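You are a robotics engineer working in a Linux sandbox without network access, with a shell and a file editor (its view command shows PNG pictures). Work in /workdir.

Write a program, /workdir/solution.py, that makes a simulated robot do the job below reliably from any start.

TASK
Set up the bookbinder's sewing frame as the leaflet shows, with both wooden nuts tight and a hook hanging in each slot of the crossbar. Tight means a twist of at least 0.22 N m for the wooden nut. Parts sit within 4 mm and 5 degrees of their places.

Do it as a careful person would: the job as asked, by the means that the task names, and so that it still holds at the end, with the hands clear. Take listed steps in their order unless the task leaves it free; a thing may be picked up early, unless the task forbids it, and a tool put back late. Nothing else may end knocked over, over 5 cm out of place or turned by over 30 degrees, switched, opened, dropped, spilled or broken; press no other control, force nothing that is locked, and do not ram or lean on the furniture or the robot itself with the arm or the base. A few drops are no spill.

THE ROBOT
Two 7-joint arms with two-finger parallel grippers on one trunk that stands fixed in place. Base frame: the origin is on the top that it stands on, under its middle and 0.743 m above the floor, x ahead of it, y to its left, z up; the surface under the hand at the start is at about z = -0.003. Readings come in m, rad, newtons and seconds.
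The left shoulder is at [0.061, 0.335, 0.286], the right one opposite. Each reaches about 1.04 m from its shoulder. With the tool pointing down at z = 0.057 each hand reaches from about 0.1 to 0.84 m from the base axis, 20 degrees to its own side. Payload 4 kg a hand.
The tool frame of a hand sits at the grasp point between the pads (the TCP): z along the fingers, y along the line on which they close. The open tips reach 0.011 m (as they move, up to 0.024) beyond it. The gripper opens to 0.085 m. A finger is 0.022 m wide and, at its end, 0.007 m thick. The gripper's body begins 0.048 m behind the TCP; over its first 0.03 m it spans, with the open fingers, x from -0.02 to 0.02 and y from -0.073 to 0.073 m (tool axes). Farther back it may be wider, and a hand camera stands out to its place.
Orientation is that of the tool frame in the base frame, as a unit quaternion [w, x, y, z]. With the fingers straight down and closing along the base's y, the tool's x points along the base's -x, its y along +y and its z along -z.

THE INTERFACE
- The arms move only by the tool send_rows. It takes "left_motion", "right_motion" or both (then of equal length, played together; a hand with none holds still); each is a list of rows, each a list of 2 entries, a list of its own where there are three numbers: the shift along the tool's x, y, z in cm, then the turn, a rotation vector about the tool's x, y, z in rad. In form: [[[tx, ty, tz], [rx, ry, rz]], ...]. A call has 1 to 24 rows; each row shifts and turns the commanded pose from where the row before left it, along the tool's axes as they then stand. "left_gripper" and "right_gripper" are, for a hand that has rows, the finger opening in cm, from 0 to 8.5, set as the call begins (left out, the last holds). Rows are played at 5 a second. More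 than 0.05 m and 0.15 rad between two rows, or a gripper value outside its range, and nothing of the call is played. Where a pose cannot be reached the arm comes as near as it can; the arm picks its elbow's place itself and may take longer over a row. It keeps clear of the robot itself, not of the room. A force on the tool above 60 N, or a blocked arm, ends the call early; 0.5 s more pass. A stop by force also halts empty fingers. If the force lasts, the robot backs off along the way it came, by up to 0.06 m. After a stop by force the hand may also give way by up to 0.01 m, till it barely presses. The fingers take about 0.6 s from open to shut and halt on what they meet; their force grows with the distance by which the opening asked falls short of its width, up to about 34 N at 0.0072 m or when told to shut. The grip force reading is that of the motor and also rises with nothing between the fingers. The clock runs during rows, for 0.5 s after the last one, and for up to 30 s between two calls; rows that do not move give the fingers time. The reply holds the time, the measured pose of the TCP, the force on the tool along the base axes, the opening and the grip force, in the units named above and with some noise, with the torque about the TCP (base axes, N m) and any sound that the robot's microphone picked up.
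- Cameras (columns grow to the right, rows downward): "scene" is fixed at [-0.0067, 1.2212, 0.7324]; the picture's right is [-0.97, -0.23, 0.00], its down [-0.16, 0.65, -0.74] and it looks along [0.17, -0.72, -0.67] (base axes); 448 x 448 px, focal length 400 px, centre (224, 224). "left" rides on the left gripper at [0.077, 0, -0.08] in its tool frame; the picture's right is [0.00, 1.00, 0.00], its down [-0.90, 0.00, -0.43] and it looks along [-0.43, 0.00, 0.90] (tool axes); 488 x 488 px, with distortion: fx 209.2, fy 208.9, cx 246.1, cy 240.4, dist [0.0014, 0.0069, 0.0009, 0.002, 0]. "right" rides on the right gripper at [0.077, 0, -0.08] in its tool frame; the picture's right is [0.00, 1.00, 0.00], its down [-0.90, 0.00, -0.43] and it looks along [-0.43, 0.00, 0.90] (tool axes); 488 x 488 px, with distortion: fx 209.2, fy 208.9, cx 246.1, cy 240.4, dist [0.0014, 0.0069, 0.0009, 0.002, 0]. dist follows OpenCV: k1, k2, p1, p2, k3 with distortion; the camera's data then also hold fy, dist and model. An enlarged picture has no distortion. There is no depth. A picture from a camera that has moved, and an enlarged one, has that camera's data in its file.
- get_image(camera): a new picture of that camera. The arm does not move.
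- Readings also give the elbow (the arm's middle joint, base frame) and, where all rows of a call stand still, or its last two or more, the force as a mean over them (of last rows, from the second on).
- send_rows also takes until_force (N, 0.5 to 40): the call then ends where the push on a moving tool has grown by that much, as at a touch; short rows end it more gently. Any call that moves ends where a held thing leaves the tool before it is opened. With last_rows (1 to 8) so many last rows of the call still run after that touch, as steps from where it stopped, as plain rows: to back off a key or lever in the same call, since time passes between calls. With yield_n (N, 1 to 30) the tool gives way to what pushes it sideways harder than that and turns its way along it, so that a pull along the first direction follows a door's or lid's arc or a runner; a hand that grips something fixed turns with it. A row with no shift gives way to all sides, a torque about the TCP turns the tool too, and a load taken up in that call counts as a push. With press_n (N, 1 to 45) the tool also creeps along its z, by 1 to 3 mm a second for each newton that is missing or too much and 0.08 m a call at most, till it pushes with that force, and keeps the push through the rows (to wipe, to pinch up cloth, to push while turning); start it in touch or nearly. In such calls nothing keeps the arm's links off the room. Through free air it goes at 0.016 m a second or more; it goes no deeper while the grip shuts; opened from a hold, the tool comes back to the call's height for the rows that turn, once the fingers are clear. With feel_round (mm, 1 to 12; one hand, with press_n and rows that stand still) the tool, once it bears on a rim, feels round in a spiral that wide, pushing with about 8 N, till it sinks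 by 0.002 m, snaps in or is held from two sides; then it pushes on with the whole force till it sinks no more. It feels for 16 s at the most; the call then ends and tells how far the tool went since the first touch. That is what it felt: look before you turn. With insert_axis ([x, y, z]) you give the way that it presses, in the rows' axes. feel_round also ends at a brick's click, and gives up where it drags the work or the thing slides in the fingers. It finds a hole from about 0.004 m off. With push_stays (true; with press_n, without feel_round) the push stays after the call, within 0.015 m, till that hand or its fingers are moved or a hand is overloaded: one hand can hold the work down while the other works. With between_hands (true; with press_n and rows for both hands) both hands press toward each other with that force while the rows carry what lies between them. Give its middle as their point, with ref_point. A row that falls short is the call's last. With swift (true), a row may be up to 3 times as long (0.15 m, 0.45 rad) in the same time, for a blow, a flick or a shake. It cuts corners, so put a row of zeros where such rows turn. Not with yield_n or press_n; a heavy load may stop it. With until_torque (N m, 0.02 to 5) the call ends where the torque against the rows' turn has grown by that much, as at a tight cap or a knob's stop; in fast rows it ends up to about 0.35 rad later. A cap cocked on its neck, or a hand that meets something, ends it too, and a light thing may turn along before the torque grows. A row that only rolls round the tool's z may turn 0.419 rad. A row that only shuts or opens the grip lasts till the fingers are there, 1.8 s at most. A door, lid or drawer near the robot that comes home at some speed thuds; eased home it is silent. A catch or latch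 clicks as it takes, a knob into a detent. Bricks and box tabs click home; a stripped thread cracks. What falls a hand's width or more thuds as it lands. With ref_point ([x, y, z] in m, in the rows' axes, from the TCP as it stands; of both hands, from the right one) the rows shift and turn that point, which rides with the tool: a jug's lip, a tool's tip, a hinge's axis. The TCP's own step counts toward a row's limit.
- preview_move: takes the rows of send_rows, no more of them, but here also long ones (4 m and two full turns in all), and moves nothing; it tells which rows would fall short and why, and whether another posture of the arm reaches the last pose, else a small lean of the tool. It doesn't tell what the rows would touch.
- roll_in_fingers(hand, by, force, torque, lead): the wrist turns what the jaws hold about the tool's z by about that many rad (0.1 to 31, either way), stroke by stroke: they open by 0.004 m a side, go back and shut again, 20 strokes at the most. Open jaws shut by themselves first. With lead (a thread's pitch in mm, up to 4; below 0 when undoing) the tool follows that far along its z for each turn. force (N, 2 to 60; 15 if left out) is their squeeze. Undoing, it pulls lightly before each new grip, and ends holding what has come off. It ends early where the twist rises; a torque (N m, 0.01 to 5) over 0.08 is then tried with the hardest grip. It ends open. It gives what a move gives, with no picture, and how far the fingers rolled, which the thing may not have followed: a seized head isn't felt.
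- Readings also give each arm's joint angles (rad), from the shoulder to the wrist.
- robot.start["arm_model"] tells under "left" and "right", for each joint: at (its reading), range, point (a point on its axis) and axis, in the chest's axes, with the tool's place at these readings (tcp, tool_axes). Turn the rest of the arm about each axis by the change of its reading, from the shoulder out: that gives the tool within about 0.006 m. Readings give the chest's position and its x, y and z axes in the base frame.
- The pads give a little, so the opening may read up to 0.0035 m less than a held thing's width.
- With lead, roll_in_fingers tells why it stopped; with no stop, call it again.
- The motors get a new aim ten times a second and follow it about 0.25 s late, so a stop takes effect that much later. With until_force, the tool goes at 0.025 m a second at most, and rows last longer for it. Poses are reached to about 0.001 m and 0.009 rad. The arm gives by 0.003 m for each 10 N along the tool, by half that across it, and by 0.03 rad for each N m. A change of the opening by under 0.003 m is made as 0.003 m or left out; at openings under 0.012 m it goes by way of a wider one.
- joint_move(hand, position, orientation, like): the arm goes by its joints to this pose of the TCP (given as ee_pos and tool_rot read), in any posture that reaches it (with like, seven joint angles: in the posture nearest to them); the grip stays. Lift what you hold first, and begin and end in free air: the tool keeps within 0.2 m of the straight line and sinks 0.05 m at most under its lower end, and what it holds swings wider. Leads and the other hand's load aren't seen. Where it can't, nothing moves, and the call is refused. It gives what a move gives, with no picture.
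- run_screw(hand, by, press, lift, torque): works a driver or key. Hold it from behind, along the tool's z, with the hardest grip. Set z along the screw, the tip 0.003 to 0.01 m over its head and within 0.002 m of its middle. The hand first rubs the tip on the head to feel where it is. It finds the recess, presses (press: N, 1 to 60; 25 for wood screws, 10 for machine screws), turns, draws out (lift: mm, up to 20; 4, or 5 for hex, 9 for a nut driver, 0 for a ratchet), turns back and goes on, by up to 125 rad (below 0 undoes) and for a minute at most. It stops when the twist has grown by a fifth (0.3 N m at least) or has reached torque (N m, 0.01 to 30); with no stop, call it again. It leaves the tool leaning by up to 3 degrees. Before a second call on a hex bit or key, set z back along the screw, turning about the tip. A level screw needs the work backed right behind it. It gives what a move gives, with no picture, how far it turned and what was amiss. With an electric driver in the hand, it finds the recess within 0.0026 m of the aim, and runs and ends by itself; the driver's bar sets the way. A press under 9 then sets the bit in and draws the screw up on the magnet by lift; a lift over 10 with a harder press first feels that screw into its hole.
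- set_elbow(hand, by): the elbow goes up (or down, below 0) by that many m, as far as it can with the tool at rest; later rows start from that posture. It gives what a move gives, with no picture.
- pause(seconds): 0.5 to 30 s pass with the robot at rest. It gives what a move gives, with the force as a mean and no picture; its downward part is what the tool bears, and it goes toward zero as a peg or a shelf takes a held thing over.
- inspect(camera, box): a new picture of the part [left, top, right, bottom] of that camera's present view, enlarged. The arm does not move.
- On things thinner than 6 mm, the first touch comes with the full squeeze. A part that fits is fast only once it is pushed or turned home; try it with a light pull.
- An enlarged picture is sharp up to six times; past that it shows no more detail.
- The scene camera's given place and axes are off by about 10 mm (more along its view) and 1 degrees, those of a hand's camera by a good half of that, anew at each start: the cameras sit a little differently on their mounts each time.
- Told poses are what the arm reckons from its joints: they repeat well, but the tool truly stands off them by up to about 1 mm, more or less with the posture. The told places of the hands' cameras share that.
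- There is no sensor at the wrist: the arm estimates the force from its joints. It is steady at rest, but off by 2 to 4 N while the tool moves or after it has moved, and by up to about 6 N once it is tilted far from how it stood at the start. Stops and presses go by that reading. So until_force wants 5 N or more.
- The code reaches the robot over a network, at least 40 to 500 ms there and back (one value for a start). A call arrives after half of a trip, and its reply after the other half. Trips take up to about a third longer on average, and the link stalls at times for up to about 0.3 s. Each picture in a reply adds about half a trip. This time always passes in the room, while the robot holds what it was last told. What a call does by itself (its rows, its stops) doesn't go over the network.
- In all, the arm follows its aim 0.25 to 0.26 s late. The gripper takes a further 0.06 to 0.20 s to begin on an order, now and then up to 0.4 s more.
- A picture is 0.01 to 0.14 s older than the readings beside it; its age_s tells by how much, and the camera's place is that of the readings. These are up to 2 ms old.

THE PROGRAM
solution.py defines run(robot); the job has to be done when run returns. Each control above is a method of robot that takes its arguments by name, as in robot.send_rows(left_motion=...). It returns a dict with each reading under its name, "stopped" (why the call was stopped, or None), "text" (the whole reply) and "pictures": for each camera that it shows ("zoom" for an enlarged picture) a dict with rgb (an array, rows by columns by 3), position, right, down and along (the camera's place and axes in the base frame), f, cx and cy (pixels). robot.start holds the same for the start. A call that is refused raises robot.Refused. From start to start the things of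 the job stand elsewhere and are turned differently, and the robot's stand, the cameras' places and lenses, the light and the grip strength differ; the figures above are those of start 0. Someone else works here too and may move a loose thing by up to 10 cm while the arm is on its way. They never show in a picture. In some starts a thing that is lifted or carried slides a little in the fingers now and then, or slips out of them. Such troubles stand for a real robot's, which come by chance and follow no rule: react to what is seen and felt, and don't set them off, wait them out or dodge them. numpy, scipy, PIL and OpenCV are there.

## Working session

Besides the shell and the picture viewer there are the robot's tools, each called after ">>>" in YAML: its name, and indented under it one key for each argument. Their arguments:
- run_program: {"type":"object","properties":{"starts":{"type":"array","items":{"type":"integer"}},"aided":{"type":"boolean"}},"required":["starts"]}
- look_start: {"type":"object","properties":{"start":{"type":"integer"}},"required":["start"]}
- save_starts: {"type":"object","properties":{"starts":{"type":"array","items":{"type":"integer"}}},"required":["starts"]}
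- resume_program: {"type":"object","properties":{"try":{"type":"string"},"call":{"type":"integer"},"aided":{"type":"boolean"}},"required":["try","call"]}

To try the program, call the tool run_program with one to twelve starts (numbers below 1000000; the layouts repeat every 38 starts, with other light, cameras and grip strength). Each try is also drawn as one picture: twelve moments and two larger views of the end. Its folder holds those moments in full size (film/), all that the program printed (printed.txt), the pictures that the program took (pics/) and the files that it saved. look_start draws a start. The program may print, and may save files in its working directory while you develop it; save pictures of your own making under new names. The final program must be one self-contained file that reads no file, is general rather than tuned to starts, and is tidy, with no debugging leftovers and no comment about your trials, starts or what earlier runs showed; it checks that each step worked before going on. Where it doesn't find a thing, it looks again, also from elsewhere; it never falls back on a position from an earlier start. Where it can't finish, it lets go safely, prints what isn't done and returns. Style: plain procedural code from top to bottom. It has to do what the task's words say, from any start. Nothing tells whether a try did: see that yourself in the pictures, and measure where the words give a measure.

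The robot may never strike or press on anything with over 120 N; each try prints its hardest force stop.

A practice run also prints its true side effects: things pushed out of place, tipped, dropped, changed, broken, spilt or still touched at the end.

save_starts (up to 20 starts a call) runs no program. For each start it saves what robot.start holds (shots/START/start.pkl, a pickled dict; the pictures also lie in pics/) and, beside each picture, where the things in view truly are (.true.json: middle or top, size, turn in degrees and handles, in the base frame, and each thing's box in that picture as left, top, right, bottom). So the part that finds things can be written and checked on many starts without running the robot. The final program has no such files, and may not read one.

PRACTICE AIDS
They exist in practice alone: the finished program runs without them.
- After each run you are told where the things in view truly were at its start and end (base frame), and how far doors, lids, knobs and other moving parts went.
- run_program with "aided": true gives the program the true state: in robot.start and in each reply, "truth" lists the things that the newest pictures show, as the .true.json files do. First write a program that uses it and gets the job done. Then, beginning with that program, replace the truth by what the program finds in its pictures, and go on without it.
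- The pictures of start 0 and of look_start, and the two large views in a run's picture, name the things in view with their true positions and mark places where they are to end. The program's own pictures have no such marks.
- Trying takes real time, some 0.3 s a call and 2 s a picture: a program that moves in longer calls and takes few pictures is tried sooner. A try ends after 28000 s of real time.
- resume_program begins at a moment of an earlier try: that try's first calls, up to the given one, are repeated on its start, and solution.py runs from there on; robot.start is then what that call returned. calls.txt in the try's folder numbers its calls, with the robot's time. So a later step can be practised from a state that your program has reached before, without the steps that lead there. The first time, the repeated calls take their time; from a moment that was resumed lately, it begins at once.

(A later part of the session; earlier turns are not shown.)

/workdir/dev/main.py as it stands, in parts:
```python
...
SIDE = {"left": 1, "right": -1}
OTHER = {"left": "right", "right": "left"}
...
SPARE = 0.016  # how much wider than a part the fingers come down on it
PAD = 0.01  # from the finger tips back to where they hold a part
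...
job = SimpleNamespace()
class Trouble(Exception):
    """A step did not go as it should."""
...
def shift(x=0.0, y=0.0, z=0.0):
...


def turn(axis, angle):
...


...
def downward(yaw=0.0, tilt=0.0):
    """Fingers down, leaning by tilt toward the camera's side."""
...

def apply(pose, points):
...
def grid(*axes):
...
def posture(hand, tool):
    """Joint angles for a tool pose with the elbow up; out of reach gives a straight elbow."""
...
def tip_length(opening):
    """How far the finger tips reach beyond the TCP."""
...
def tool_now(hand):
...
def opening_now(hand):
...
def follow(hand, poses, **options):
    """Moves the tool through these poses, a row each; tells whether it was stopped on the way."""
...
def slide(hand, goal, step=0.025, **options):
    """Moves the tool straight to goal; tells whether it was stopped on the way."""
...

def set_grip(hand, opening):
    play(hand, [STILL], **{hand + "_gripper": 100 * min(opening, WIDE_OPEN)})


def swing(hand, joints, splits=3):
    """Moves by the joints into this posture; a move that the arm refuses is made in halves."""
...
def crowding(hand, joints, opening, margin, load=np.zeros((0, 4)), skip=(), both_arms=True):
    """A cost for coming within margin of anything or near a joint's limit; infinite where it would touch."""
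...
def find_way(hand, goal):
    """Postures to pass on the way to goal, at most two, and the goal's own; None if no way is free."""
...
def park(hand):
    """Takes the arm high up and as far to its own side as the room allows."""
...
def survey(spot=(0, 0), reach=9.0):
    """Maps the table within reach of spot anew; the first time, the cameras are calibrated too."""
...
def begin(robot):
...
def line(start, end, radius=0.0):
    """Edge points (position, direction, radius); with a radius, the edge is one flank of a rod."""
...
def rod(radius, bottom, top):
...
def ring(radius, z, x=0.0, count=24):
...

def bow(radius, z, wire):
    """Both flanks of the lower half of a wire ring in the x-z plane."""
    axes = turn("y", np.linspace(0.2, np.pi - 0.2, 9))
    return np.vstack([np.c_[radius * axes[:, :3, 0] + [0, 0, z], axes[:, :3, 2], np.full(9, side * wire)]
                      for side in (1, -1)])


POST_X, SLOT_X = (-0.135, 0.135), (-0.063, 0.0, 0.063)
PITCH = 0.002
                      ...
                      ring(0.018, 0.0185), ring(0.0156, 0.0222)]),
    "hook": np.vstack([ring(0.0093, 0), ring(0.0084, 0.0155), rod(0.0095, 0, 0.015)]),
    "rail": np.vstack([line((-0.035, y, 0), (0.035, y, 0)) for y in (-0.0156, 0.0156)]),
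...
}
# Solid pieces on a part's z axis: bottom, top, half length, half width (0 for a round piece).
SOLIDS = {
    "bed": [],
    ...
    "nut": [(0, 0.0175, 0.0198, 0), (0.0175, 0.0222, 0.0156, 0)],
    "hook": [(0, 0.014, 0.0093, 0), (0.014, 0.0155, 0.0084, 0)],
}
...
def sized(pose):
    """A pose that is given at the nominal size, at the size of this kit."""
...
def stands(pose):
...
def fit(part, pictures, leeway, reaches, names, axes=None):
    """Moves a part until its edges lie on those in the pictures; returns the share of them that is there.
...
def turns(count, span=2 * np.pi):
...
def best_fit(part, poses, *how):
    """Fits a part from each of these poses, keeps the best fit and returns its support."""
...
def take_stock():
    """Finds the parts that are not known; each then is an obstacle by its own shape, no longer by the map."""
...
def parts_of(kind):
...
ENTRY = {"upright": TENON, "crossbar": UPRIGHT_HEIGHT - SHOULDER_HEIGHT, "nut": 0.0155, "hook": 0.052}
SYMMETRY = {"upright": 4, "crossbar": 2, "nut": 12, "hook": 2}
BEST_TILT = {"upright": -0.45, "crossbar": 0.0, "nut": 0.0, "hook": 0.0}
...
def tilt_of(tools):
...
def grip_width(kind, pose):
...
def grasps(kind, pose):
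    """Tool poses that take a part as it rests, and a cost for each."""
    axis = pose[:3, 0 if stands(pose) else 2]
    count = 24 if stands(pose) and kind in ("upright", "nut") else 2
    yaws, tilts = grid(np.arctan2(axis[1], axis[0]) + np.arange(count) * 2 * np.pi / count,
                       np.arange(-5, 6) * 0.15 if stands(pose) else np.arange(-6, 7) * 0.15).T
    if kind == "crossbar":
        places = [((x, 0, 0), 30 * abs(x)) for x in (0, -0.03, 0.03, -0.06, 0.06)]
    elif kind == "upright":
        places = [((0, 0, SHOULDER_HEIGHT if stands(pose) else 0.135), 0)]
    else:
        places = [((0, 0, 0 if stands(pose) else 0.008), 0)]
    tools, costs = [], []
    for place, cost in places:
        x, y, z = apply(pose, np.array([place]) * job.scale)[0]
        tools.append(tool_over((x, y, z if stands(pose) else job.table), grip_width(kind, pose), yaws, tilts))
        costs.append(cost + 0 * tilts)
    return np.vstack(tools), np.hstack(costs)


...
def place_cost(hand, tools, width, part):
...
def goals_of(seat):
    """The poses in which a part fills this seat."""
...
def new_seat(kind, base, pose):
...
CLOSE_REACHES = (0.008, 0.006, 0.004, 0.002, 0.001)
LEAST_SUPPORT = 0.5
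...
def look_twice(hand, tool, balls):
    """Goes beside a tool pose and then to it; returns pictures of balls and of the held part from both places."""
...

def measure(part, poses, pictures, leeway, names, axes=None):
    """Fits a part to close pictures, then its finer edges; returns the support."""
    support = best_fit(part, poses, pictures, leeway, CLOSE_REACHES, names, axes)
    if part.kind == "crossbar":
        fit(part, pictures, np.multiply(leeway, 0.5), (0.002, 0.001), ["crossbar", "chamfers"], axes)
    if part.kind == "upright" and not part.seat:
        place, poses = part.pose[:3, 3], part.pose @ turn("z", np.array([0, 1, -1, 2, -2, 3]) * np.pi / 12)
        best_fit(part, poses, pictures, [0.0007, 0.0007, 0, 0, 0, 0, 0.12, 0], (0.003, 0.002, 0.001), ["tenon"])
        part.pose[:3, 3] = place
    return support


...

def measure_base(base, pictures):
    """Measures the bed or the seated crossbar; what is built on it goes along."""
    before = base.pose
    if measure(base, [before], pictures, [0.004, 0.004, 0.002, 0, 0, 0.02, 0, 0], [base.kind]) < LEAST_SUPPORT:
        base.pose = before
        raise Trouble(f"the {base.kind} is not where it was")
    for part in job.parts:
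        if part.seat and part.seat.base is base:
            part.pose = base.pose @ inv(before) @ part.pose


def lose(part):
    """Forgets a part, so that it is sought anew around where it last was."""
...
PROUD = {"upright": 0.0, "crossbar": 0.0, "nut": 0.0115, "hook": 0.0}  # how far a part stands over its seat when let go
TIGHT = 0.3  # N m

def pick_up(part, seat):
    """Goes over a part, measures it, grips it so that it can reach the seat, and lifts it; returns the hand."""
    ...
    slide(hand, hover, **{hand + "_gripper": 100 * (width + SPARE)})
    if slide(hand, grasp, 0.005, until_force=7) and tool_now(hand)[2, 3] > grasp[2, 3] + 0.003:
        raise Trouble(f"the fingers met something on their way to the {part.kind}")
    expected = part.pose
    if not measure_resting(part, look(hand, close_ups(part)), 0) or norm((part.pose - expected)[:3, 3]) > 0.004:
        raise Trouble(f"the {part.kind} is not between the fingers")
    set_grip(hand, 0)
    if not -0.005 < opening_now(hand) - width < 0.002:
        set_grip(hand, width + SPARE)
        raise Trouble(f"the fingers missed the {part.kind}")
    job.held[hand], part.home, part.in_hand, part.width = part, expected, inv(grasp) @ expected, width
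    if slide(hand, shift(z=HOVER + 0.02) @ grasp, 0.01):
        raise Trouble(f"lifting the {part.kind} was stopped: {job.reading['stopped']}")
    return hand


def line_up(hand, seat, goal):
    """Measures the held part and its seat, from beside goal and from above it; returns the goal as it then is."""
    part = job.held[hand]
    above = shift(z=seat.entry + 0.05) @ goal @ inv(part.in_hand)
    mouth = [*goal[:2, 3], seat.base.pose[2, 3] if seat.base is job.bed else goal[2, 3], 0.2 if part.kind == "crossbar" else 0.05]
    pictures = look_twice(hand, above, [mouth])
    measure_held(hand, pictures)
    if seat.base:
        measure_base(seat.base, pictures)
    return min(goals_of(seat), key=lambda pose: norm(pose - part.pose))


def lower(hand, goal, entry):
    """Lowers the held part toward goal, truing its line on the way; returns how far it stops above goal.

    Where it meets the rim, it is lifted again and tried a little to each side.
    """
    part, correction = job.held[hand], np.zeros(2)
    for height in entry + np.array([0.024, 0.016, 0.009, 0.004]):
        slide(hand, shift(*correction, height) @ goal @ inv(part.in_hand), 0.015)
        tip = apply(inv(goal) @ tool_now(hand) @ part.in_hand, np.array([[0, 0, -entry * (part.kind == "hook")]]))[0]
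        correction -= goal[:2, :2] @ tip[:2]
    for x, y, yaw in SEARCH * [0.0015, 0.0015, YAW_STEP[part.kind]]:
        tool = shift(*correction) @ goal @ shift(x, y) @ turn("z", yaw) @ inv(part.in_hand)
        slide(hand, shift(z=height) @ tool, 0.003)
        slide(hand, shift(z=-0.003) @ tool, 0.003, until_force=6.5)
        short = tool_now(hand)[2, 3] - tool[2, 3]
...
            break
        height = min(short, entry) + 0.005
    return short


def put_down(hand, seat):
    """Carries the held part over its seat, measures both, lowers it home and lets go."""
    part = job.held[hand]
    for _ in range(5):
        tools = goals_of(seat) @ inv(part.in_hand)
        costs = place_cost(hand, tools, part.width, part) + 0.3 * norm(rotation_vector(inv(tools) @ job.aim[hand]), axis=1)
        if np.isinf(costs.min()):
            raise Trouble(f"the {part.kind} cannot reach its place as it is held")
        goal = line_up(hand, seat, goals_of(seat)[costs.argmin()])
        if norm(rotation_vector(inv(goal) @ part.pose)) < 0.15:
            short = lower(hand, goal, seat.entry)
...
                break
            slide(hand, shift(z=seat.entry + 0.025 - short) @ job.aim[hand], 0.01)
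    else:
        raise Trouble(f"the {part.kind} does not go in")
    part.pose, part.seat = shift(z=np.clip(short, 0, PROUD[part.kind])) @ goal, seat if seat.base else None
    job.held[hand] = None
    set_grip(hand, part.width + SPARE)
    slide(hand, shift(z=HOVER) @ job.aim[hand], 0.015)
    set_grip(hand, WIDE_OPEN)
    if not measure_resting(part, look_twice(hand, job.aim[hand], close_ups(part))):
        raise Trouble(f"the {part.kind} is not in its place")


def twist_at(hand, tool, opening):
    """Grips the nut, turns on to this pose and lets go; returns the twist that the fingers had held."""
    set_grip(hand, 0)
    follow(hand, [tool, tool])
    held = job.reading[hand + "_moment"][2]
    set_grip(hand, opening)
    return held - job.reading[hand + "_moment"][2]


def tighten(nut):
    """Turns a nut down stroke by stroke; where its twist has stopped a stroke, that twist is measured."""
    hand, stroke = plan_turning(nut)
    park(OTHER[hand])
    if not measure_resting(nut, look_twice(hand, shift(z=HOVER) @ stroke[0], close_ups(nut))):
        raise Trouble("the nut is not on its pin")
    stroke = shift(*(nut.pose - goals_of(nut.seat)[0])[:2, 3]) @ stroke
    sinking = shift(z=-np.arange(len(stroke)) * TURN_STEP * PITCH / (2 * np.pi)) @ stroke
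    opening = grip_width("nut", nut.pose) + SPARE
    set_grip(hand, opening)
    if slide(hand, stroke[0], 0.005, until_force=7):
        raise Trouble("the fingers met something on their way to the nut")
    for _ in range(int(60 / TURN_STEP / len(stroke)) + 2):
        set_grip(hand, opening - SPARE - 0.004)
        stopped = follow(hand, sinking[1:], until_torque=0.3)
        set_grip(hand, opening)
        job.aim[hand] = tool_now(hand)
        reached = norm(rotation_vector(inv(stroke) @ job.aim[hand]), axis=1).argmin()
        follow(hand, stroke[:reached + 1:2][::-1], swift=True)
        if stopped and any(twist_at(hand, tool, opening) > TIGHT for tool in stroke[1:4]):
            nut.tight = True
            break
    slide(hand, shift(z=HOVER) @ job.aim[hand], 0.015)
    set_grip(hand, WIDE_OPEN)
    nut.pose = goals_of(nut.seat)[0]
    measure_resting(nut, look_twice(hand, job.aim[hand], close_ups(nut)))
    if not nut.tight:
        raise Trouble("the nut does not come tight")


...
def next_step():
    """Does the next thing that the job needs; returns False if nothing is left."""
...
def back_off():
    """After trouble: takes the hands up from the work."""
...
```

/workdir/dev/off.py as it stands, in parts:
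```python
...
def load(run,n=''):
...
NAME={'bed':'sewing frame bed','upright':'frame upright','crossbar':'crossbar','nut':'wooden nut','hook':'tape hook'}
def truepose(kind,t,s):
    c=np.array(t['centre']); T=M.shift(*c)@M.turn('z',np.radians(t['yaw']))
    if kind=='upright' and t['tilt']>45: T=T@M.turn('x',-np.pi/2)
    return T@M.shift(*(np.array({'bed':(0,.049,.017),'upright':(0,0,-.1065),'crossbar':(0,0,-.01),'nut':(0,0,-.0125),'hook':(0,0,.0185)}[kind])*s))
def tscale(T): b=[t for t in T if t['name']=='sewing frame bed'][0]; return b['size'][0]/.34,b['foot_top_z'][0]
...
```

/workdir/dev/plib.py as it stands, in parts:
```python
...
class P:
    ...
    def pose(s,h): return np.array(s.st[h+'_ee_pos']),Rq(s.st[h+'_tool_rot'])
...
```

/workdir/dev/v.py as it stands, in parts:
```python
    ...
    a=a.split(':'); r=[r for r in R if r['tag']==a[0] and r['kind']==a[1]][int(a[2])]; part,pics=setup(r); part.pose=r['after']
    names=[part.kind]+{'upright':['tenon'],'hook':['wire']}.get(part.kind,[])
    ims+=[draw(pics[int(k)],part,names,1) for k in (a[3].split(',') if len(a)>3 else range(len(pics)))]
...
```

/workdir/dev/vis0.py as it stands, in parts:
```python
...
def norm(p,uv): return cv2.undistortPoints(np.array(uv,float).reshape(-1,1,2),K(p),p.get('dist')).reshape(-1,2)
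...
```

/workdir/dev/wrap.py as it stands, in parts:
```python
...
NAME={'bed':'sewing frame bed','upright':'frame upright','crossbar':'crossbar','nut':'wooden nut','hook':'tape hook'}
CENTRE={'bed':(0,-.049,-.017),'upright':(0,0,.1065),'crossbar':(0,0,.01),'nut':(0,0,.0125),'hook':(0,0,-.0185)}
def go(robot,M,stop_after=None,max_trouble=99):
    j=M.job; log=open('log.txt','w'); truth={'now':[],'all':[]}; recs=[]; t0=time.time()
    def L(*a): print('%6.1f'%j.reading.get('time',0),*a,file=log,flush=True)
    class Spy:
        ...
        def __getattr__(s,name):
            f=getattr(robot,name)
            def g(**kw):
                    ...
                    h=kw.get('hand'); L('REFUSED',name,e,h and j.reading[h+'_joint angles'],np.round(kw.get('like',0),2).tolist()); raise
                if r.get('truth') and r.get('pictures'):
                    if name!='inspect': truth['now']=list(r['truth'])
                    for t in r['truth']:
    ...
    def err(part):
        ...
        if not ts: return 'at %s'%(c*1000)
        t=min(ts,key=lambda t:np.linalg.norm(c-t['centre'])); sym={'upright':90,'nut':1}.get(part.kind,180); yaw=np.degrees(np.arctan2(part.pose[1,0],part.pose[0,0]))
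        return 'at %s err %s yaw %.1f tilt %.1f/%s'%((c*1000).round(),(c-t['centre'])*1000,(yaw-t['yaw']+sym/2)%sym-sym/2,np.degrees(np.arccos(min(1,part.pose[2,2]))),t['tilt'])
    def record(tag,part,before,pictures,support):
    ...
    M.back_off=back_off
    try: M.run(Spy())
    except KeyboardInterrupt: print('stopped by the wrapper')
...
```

```bash
cd /workdir && python - <<'E'
p='src/c_parts.py'; s=open(p).read()
a=s.index('def bow('); b=s.index('POST_X, SLOT_X')
s=s[:a]+'''def bow(radius, z, wire):
    """Both flanks of a wire ring in the x-z plane that is open toward -x."""
    axes = turn("y", np.linspace(-0.9, 3.3, 16))
    return np.vstack([np.c_[radius * axes[:, :3, 0] + [0, 0, z], axes[:, :3, 2], np.full(16, side * wire)]
                      for side in (1, -1)])


'''+s[b:]
a=s.index('    "hook": np.vstack([ring'); b=s.index('}\n# Solid pieces')
s=s[:a]+'''    "hook": np.vstack([ring(0.0091, 0), ring(0.008, 0.015), rod(0.0095, 0, 0.014)]),
    "rail": np.vstack([line((-0.035, y, -0.0005), (0.035, y, -0.0005)) for y in (-0.0158, 0.0158)]),
    "shank": rod(0.00185, -0.036, 0),
    "bow": bow(0.0075, -0.0443, 0.00185),
'''+s[b:]
s=s.replace('"hook": [(0, 0.014, 0.0093, 0), (0.014, 0.0155, 0.0084, 0)]','"hook": [(0, 0.0135, 0.0091, 0), (0.0135, 0.015, 0.008, 0)]')
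open(p,'w').write(s)

p='src/f_do.py'; s=open(p).read()
a=s.index('def measure(part'); b=s.index('def measure_base(')
s=s[:a]+'''def measure_spin(part, pictures, name, span):
    """Finds how a round part is turned about its axis, by edges that look alike every span."""
    place, poses = part.pose[:3, 3], part.pose @ turns(round(span / 0.26), span)
    best_fit(part, poses, pictures, [0.0007, 0.0007, 0, 0, 0, 0, 0.12, 0], (0.003, 0.002, 0.001, 0.0005), [name])
    part.pose[:3, 3] = place


def measure(part, poses, pictures, leeway, axes=None):
    """Fits a part to close pictures, then its finer edges; returns the support."""
    hung = part.kind == "hook" and stands(part.pose) and not hand_with(part)
    names = [part.kind] + ["shank"] * (part.kind == "hook" and not hung)
    support = best_fit(part, poses, pictures, leeway, CLOSE_REACHES, names, axes)
    if part.kind == "crossbar":
        fit(part, pictures, np.multiply(leeway, 0.5), (0.002, 0.001), ["crossbar", "chamfers"], axes)
    elif part.kind == "upright" and not part.seat:
        measure_spin(part, pictures, "tenon", np.pi / 2)
    elif part.kind == "hook" and not part.seat:
        measure_spin(part, pictures, *(("rail", np.pi) if hung else ("bow", 2 * np.pi)))
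    return support


def measure_resting(part, pictures, rise=0.003):
    """Measures a part that rests on something; tells whether it is there."""
    before = part.pose
    support = measure(part, [before], pictures, [0.005, 0.005, rise, 0, 0, 0.02 if part.seat else 0.1, 0, 0])
    if support < LEAST_SUPPORT:
        part.pose = before
    return support >= LEAST_SUPPORT


def measure_held(hand, pictures):
    """Measures how the part sits in the fingers, where it may have slid and turned."""
    part, tool = job.held[hand], tool_now(hand)
    carried = [SimpleNamespace(**{**vars(p), "pose": tool @ inv(p.tool) @ p.pose, "tool": tool}) for p in pictures]
    pads = tool @ shift(z=tip_length(opening_now(hand)) - PAD) @ turn("y", -tilt_of(tool))
    drops, tilts = grid(np.arange(0, 0.04 if part.kind == "upright" else 0.016, 0.008), [0, -0.08, 0.08, -0.16, 0.16]).T
    poses = shift(z=-drops) @ pads @ turn("y", tilts) @ inv(pads) @ tool @ part.in_hand
    leeway = [0.0005 if part.kind in ("nut", "hook") else 0.003, 0.0005, 0.004, 0.004, 0.03, 0.004, 0, 0]
    if measure(part, poses, carried, leeway, pads) < LEAST_SUPPORT:
        raise Trouble(f"the {part.kind} is not to be seen in the fingers")
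    part.in_hand = inv(tool) @ part.pose


'''+s[b:]
s=s.replace("0, 0, 0.02, 0, 0], [base.kind])","0, 0, 0.02, 0, 0])")
s=s.replace('''        if short < PROUD[part.kind] * job.scale + 0.003:
            break
        height''','''        if short < PROUD[part.kind] * job.scale + 0.003:
            slide(hand, shift(z=short + 0.001) @ tool)
            break
        height''')
a=s.index('def twist_at('); b=s.index('def tighten(')
s=s[:a]+'''def twist_at(hand, tool, width):
    """Grips the nut, turns on to this pose and lets go; returns the twist that the fingers had held."""
    set_grip(hand, width - SQUEEZE)
    follow(hand, [tool, tool])
    held = job.reading[hand + "_moment"][2]
    set_grip(hand, width + SPARE)
    return held - job.reading[hand + "_moment"][2]


'''+s[b:]
s=s.replace('''    opening = grip_width("nut", nut.pose) + SPARE
    set_grip(hand, opening)''','''    width = grip_width("nut", nut.pose)
    set_grip(hand, width + SPARE)''').replace("set_grip(hand, opening - SPARE - 0.004)","set_grip(hand, width - SQUEEZE)").replace('''        set_grip(hand, opening)
        job.aim''','''        set_grip(hand, width + SPARE)
        job.aim''').replace("twist_at(hand, tool, opening) > TIGHT for tool in stroke[1:4]","twist_at(hand, tool, width) > TIGHT for tool in nudges")
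s=s.replace('''    width = grip_width("nut", nut.pose)
    set_grip''','''    nudges = nut.pose @ turn("z", -0.05 * np.arange(1, 9)) @ inv(nut.pose) @ stroke[0]
    width = grip_width("nut", nut.pose)
    set_grip''')
s=s.replace("TIGHT = 0.3  # N m","SQUEEZE = 0.004\nTIGHT = 0.33  # N m")
s=s.replace("    return min(goals_of(seat), key=lambda pose: norm(pose - part.pose))","    return min(goals_of(seat), key=lambda pose: norm(pose - part.pose))")
s=s.replace("PROUD[part.kind])) @ goal, seat","PROUD[part.kind])) @ goals_of(seat)[0], seat")
open(p,'w').write(s)

p='src/a_base.py'; s=open(p).read()
s+='''

def hand_with(part):
    return next((hand for hand in SIDE if job.held[hand] is part), None)
'''
open(p,'w').write(s)

p='src/e_plan.py'; s=open(p).read()
s=s.replace('"nut": 12, "hook": 2}','"nut": 24, "hook": 1}')
s=s.replace('count = 24 if stands(pose) and kind in ("upright", "nut") else 2','count = 24 if stands(pose) and kind != "crossbar" else 2')
s=s.replace("costs.append(cost + 0 * tilts)",'costs.append(cost + (kind == "hook") * 2 * np.cos(yaws - yaws[0]) ** 8)')
open(p,'w').write(s)

p='dev/wrap.py'; s=open(p).read()
s=s.replace("'hook':(0,0,-.0185)","'hook':(0,0,-.0193)").replace("sym={'upright':90,'nut':1}","sym={'upright':90,'nut':1,'hook':360 if part.pose[2,3]>.15 else 180}")
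s=s.replace("def go(robot,M,stop_after=None,max_trouble=99):","def go(robot,M,max_trouble=99,body=None):")
s=s.replace("try: M.run(Spy())","try: body(Spy(),L,truth,recs,record) if body else M.run(Spy())")
s=s.replace("                if r.get('truth') and r.get('pictures'):","                if r.get('truth'): truth['last']=r['truth']\n                if r.get('truth') and r.get('pictures'):")
s=s.replace("if name!='inspect': truth['now']=list(r['truth'])","truth['now']=list(r['truth'])+(truth['now'] if name=='inspect' else [])")
open(p,'w').write(s)
E
sed -i "s/'hook':(0,0,.0185)/'hook':(0,0,.0193)/" dev/off.py; sed -i "s/\['wire'\]/['shank','bow']/" dev/v.py
python dev/build.py
cat > dev/exp2.py <<'E'
"""hooks again and again without nuts / own drops to collect pictures"""
import sys; sys.path.insert(0,'/workdir/dev')
import main as M, numpy as np, wrap
from main import shift,turn
j=M.job
def hooks(robot,L,truth,recs,record):
    M.begin(robot); rng=np.random.default_rng(int(robot.start['left_ee_pos'][0]*1e4))
    def step(f):
        try: f()
        except M.Trouble as e: L('TROUBLE',e); M.back_off()
    for _ in range(9):
        if not any(p.seat for p in M.parts_of('crossbar')): step(M.next_step)
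    bar=M.parts_of('crossbar')[0]; seats=[M.new_seat('hook',bar,P) for P in M.sized(shift(M.SLOT_X,0,M.BAR_HEIGHT))]
    def rel(tag):
        T=truth['last']; b=[t for t in T if t['name']=='crossbar']; h=[t for t in T if t['name']=='tape hook']
        if b and h:
            t=min(h,key=lambda t:np.linalg.norm(t['centre']-cur[0].pose[:3,3])); L('   REL',tag,M.apply(np.linalg.inv(M.goals_of(cur[1])[0]),np.array([t['centre']]))[0]*1000,'yaw',(t['yaw']-b[0]['yaw']+90)%180-90,'tilt',t['tilt'])
    sg=M.set_grip; lo=M.lower; cur=[]; flag=[]
    def lower(h,*a):
        rel('above grip %.0f'%np.degrees(np.arctan2(cur[0].in_hand[1,0],cur[0].in_hand[0,0]))); r=lo(h,*a); flag.append(1); rel('down'); return r
    def set_grip(h,w):
        sg(h,w)
        if flag: flag.clear(); rel('open')
    M.set_grip=set_grip; M.lower=lower; gr=M.grasps
    M.grasps=lambda k,P:(lambda t,c:(t,np.repeat(np.random.default_rng(len(done)+int(j.scale*1e4)).uniform(0,3,24),11)))(*gr(k,P)); done=[]
    for k in range(12):
        cur[:]=M.parts_of('hook')[k%3],seats[k%3]; done.append(1)
        def once():
            h=M.hand_with(cur[0]) or M.pick_up(*cur); cur[0].seat=None; M.put_down(h,cur[1])
        step(once)
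        if M.hand_with(cur[0]): step(once)
def drops(robot,L,truth,recs,record):
    M.begin(robot); rng=np.random.default_rng(int(robot.start['left_ee_pos'][0]*1e4)); M.next_step()
    for part in sorted(j.parts,key=lambda p:['hook','nut','crossbar','upright'].index(p.kind)):
        try:
            z={'upright':-.026,'crossbar':.151}.get(part.kind,.171); seat=M.new_seat(part.kind,j.bed,M.sized(shift({'hook':.063,'crossbar':0}.get(part.kind,.135)*rng.choice([-1,1]),0,z)))
            h=M.pick_up(part,seat); tools=M.goals_of(seat)@np.linalg.inv(part.in_hand); goal=shift(z=seat.entry+.05)@tools[M.place_cost(h,tools,part.width,part).argmin()]
            way=M.find_way(h,goal); way=[w for k,w in enumerate(way) if k==0 or np.abs(w-way[k-1]).max()>1e-6]; u=rng.uniform(0,len(way)-1)
            for k in range(1,int(u)+2): M.swing(h,way[k-1]+(way[k]-way[k-1])*min(1,u-k+1))
            at=part.pose[:3,3]; M.lose(part); M.set_grip(h,.085); robot.pause(seconds=1.5); truth['all'].clear(); M.survey(j.lost_at,.3)
            ts=[t for t in truth['all'] if t['name']==wrap.NAME[part.kind] and all(np.linalg.norm(t['centre'][:2]-q.pose[:2,3])>.015 for q in M.parts_of(part.kind))]
            cnt=M.COUNT; M.COUNT={}; M.take_stock(); M.COUNT=cnt
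            if not ts: L('DROP',part.kind,at*1000,'not seen'); continue
            t=min(ts,key=lambda t:np.linalg.norm(t['centre']-at)); L('DROP',part.kind,at*1000,'to',(t['centre']-at*[1,1,0])*1000,'tilt',t['tilt'],'foot',round((t['foot_top_z'][0]-j.table)*1000))
            c=np.array(t['centre']); part.pose=shift(*c)@turn('z',np.radians(t['yaw'])); tools=shift(*c[:2],max(c[2],t['foot_top_z'][1]-.02)+.1)@M.downward(np.arange(12)*np.pi/6)
            cost,h,k=min((lambda c:(c.min(),h,c.argmin()))(M.crowding(h,M.posture(h,tools),.085,.06,both_arms=False)) for h in M.SIDE)
            if np.isfinite(cost):
                M.park(M.OTHER[h]); pics=M.look_twice(h,tools[k],[[*c,.05 if part.kind in('nut','hook') else .12]]); record('drop',part,part.pose,pics,0)
            j.parts.append(part)
        except M.Trouble as e:
            L('TROUBLE',e); j.held={h:None for h in M.SIDE}; M.back_off()
E
cat > solution.py <<'E'
import sys; sys.path.insert(0,'/workdir/dev')
import main as M, wrap, exp2, pickle
def run(robot):
    same=lambda i: pickle.load(open(f'/workdir/shots/{i}/start.pkl','rb'))['left_ee_pos']==robot.start['left_ee_pos']
    wrap.go(robot,M,body=exp2.hooks if any(same(i) for i in (9,15,18,19)) else exp2.drops)
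E
python -c "
import pickle
for i in (9,15,18,19): print(pickle.load(open(f'/workdir/shots/{i}/start.pkl','rb'))['left_ee_pos'])"; rm -rf runs/017_* runs/019_* runs/02[01]_*/pics runs/02[01]_*/film
```

```text
[0.4522, 0.5998, 0.3127]
[0.4596, 0.003, 0.3732]
[0.0624, 0.6766, 0.342]
[0.066, 0.8044, 0.2996]
```

```bash
cd /workdir && ls && ls dev src && wc -l src/*.py && cat solution.py && cat dev/exp2.py
```

```text
dev
pics
runs
shots
solution.py
src
start0
dev:
__pycache__
build.py
cal.py
exp1.py
exp2.py
kin.py
lg.sh
main.py
mont.py
off.py
plib.py
prof.py
scan.py
scan2.py
scan3.py
scan4.py
scan5.py
scan6.py
stats.py
stereo.py
t1.py
t10.py
t2.py
t3.py
t4.py
t5.py
t6.py
t7.py
t8.py
t9.py
truth.py
v.py
vis0.py
vis1.py
wrap.py
wrapper_solution.py

src:
a_base.py
b_see.py
c_parts.py
d_find.py
e_plan.py
f_do.py
  300 src/a_base.py
  232 src/b_see.py
  179 src/c_parts.py
  195 src/d_find.py
  122 src/e_plan.py
  301 src/f_do.py
 1329 total
import sys; sys.path.insert(0,'/workdir/dev')
import main as M, wrap, exp2, pickle
def run(robot):
    same=lambda i: pickle.load(open(f'/workdir/shots/{i}/start.pkl','rb'))['left_ee_pos']==robot.start['left_ee_pos']
    wrap.go(robot,M,body=exp2.hooks if any(same(i) for i in (9,15,18,19)) else exp2.drops)
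"""hooks again and again without nuts / own drops to collect pictures"""
import sys; sys.path.insert(0,'/workdir/dev')
import main as M, numpy as np, wrap
from main import shift,turn
j=M.job
def hooks(robot,L,truth,recs,record):
    M.begin(robot); rng=np.random.default_rng(int(robot.start['left_ee_pos'][0]*1e4))
    def step(f):
        try: f()
        except M.Trouble as e: L('TROUBLE',e); M.back_off()
    for _ in range(9):
        if not any(p.seat for p in M.parts_of('crossbar')): step(M.next_step)
    bar=M.parts_of('crossbar')[0]; seats=[M.new_seat('hook',bar,P) for P in M.sized(shift(M.SLOT_X,0,M.BAR_HEIGHT))]
    def rel(tag):
        T=truth['last']; b=[t for t in T if t['name']=='crossbar']; h=[t for t in T if t['name']=='tape hook']
        if b and h:
            t=min(h,key=lambda t:np.linalg.norm(t['centre']-cur[0].pose[:3,3])); L('   REL',tag,M.apply(np.linalg.inv(M.goals_of(cur[1])[0]),np.array([t['centre']]))[0]*1000,'yaw',(t['yaw']-b[0]['yaw']+90)%180-90,'tilt',t['tilt'])
    sg=M.set_grip; lo=M.lower; cur=[]; flag=[]
    def lower(h,*a):
        rel('above grip %.0f'%np.degrees(np.arctan2(cur[0].in_hand[1,0],cur[0].in_hand[0,0]))); r=lo(h,*a); flag.append(1); rel('down'); return r
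    def set_grip(h,w):
        sg(h,w)
        if flag: flag.clear(); rel('open')
    M.set_grip=set_grip; M.lower=lower; gr=M.grasps
    M.grasps=lambda k,P:(lambda t,c:(t,np.repeat(np.random.default_rng(len(done)+int(j.scale*1e4)).uniform(0,3,24),11)))(*gr(k,P)); done=[]
    for k in range(12):
        cur[:]=M.parts_of('hook')[k%3],seats[k%3]; done.append(1)
        def once():
            h=M.hand_with(cur[0]) or M.pick_up(*cur); cur[0].seat=None; M.put_down(h,cur[1])
        step(once)
        if M.hand_with(cur[0]): step(once)
def drops(robot,L,truth,recs,record):
    M.begin(robot); rng=np.random.default_rng(int(robot.start['left_ee_pos'][0]*1e4)); M.next_step()
    for part in sorted(j.parts,key=lambda p:['hook','nut','crossbar','upright'].index(p.kind)):
        try:
            z={'upright':-.026,'crossbar':.151}.get(part.kind,.171); seat=M.new_seat(part.kind,j.bed,M.sized(shift({'hook':.063,'crossbar':0}.get(part.kind,.135)*rng.choice([-1,1]),0,z)))
            h=M.pick_up(part,seat); tools=M.goals_of(seat)@np.linalg.inv(part.in_hand); goal=shift(z=seat.entry+.05)@tools[M.place_cost(h,tools,part.width,part).argmin()]
            way=M.find_way(h,goal); way=[w for k,w in enumerate(way) if k==0 or np.abs(w-way[k-1]).max()>1e-6]; u=rng.uniform(0,len(way)-1)
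            for k in range(1,int(u)+2): M.swing(h,way[k-1]+(way[k]-way[k-1])*min(1,u-k+1))
            at=part.pose[:3,3]; M.lose(part); M.set_grip(h,.085); robot.pause(seconds=1.5); truth['all'].clear(); M.survey(j.lost_at,.3)
            ts=[t for t in truth['all'] if t['name']==wrap.NAME[part.kind] and all(np.linalg.norm(t['centre'][:2]-q.pose[:2,3])>.015 for q in M.parts_of(part.kind))]
            cnt=M.COUNT; M.COUNT={}; M.take_stock(); M.COUNT=cnt
            if not ts: L('DROP',part.kind,at*1000,'not seen'); continue
            t=min(ts,key=lambda t:np.linalg.norm(t['centre']-at)); L('DROP',part.kind,at*1000,'to',(t['centre']-at*[1,1,0])*1000,'tilt',t['tilt'],'foot',round((t['foot_top_z'][0]-j.table)*1000))
            c=np.array(t['centre']); part.pose=shift(*c)@turn('z',np.radians(t['yaw'])); tools=shift(*c[:2],max(c[2],t['foot_top_z'][1]-.02)+.1)@M.downward(np.arange(12)*np.pi/6)
            cost,h,k=min((lambda c:(c.min(),h,c.argmin()))(M.crowding(h,M.posture(h,tools),.085,.06,both_arms=False)) for h in M.SIDE)
            if np.isfinite(cost):
                M.park(M.OTHER[h]); pics=M.look_twice(h,tools[k],[[*c,.05 if part.kind in('nut','hook') else .12]]); record('drop',part,part.pose,pics,0)
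            j.parts.append(part)
        except M.Trouble as e:
            L('TROUBLE',e); j.held={h:None for h in M.SIDE}; M.back_off()
```

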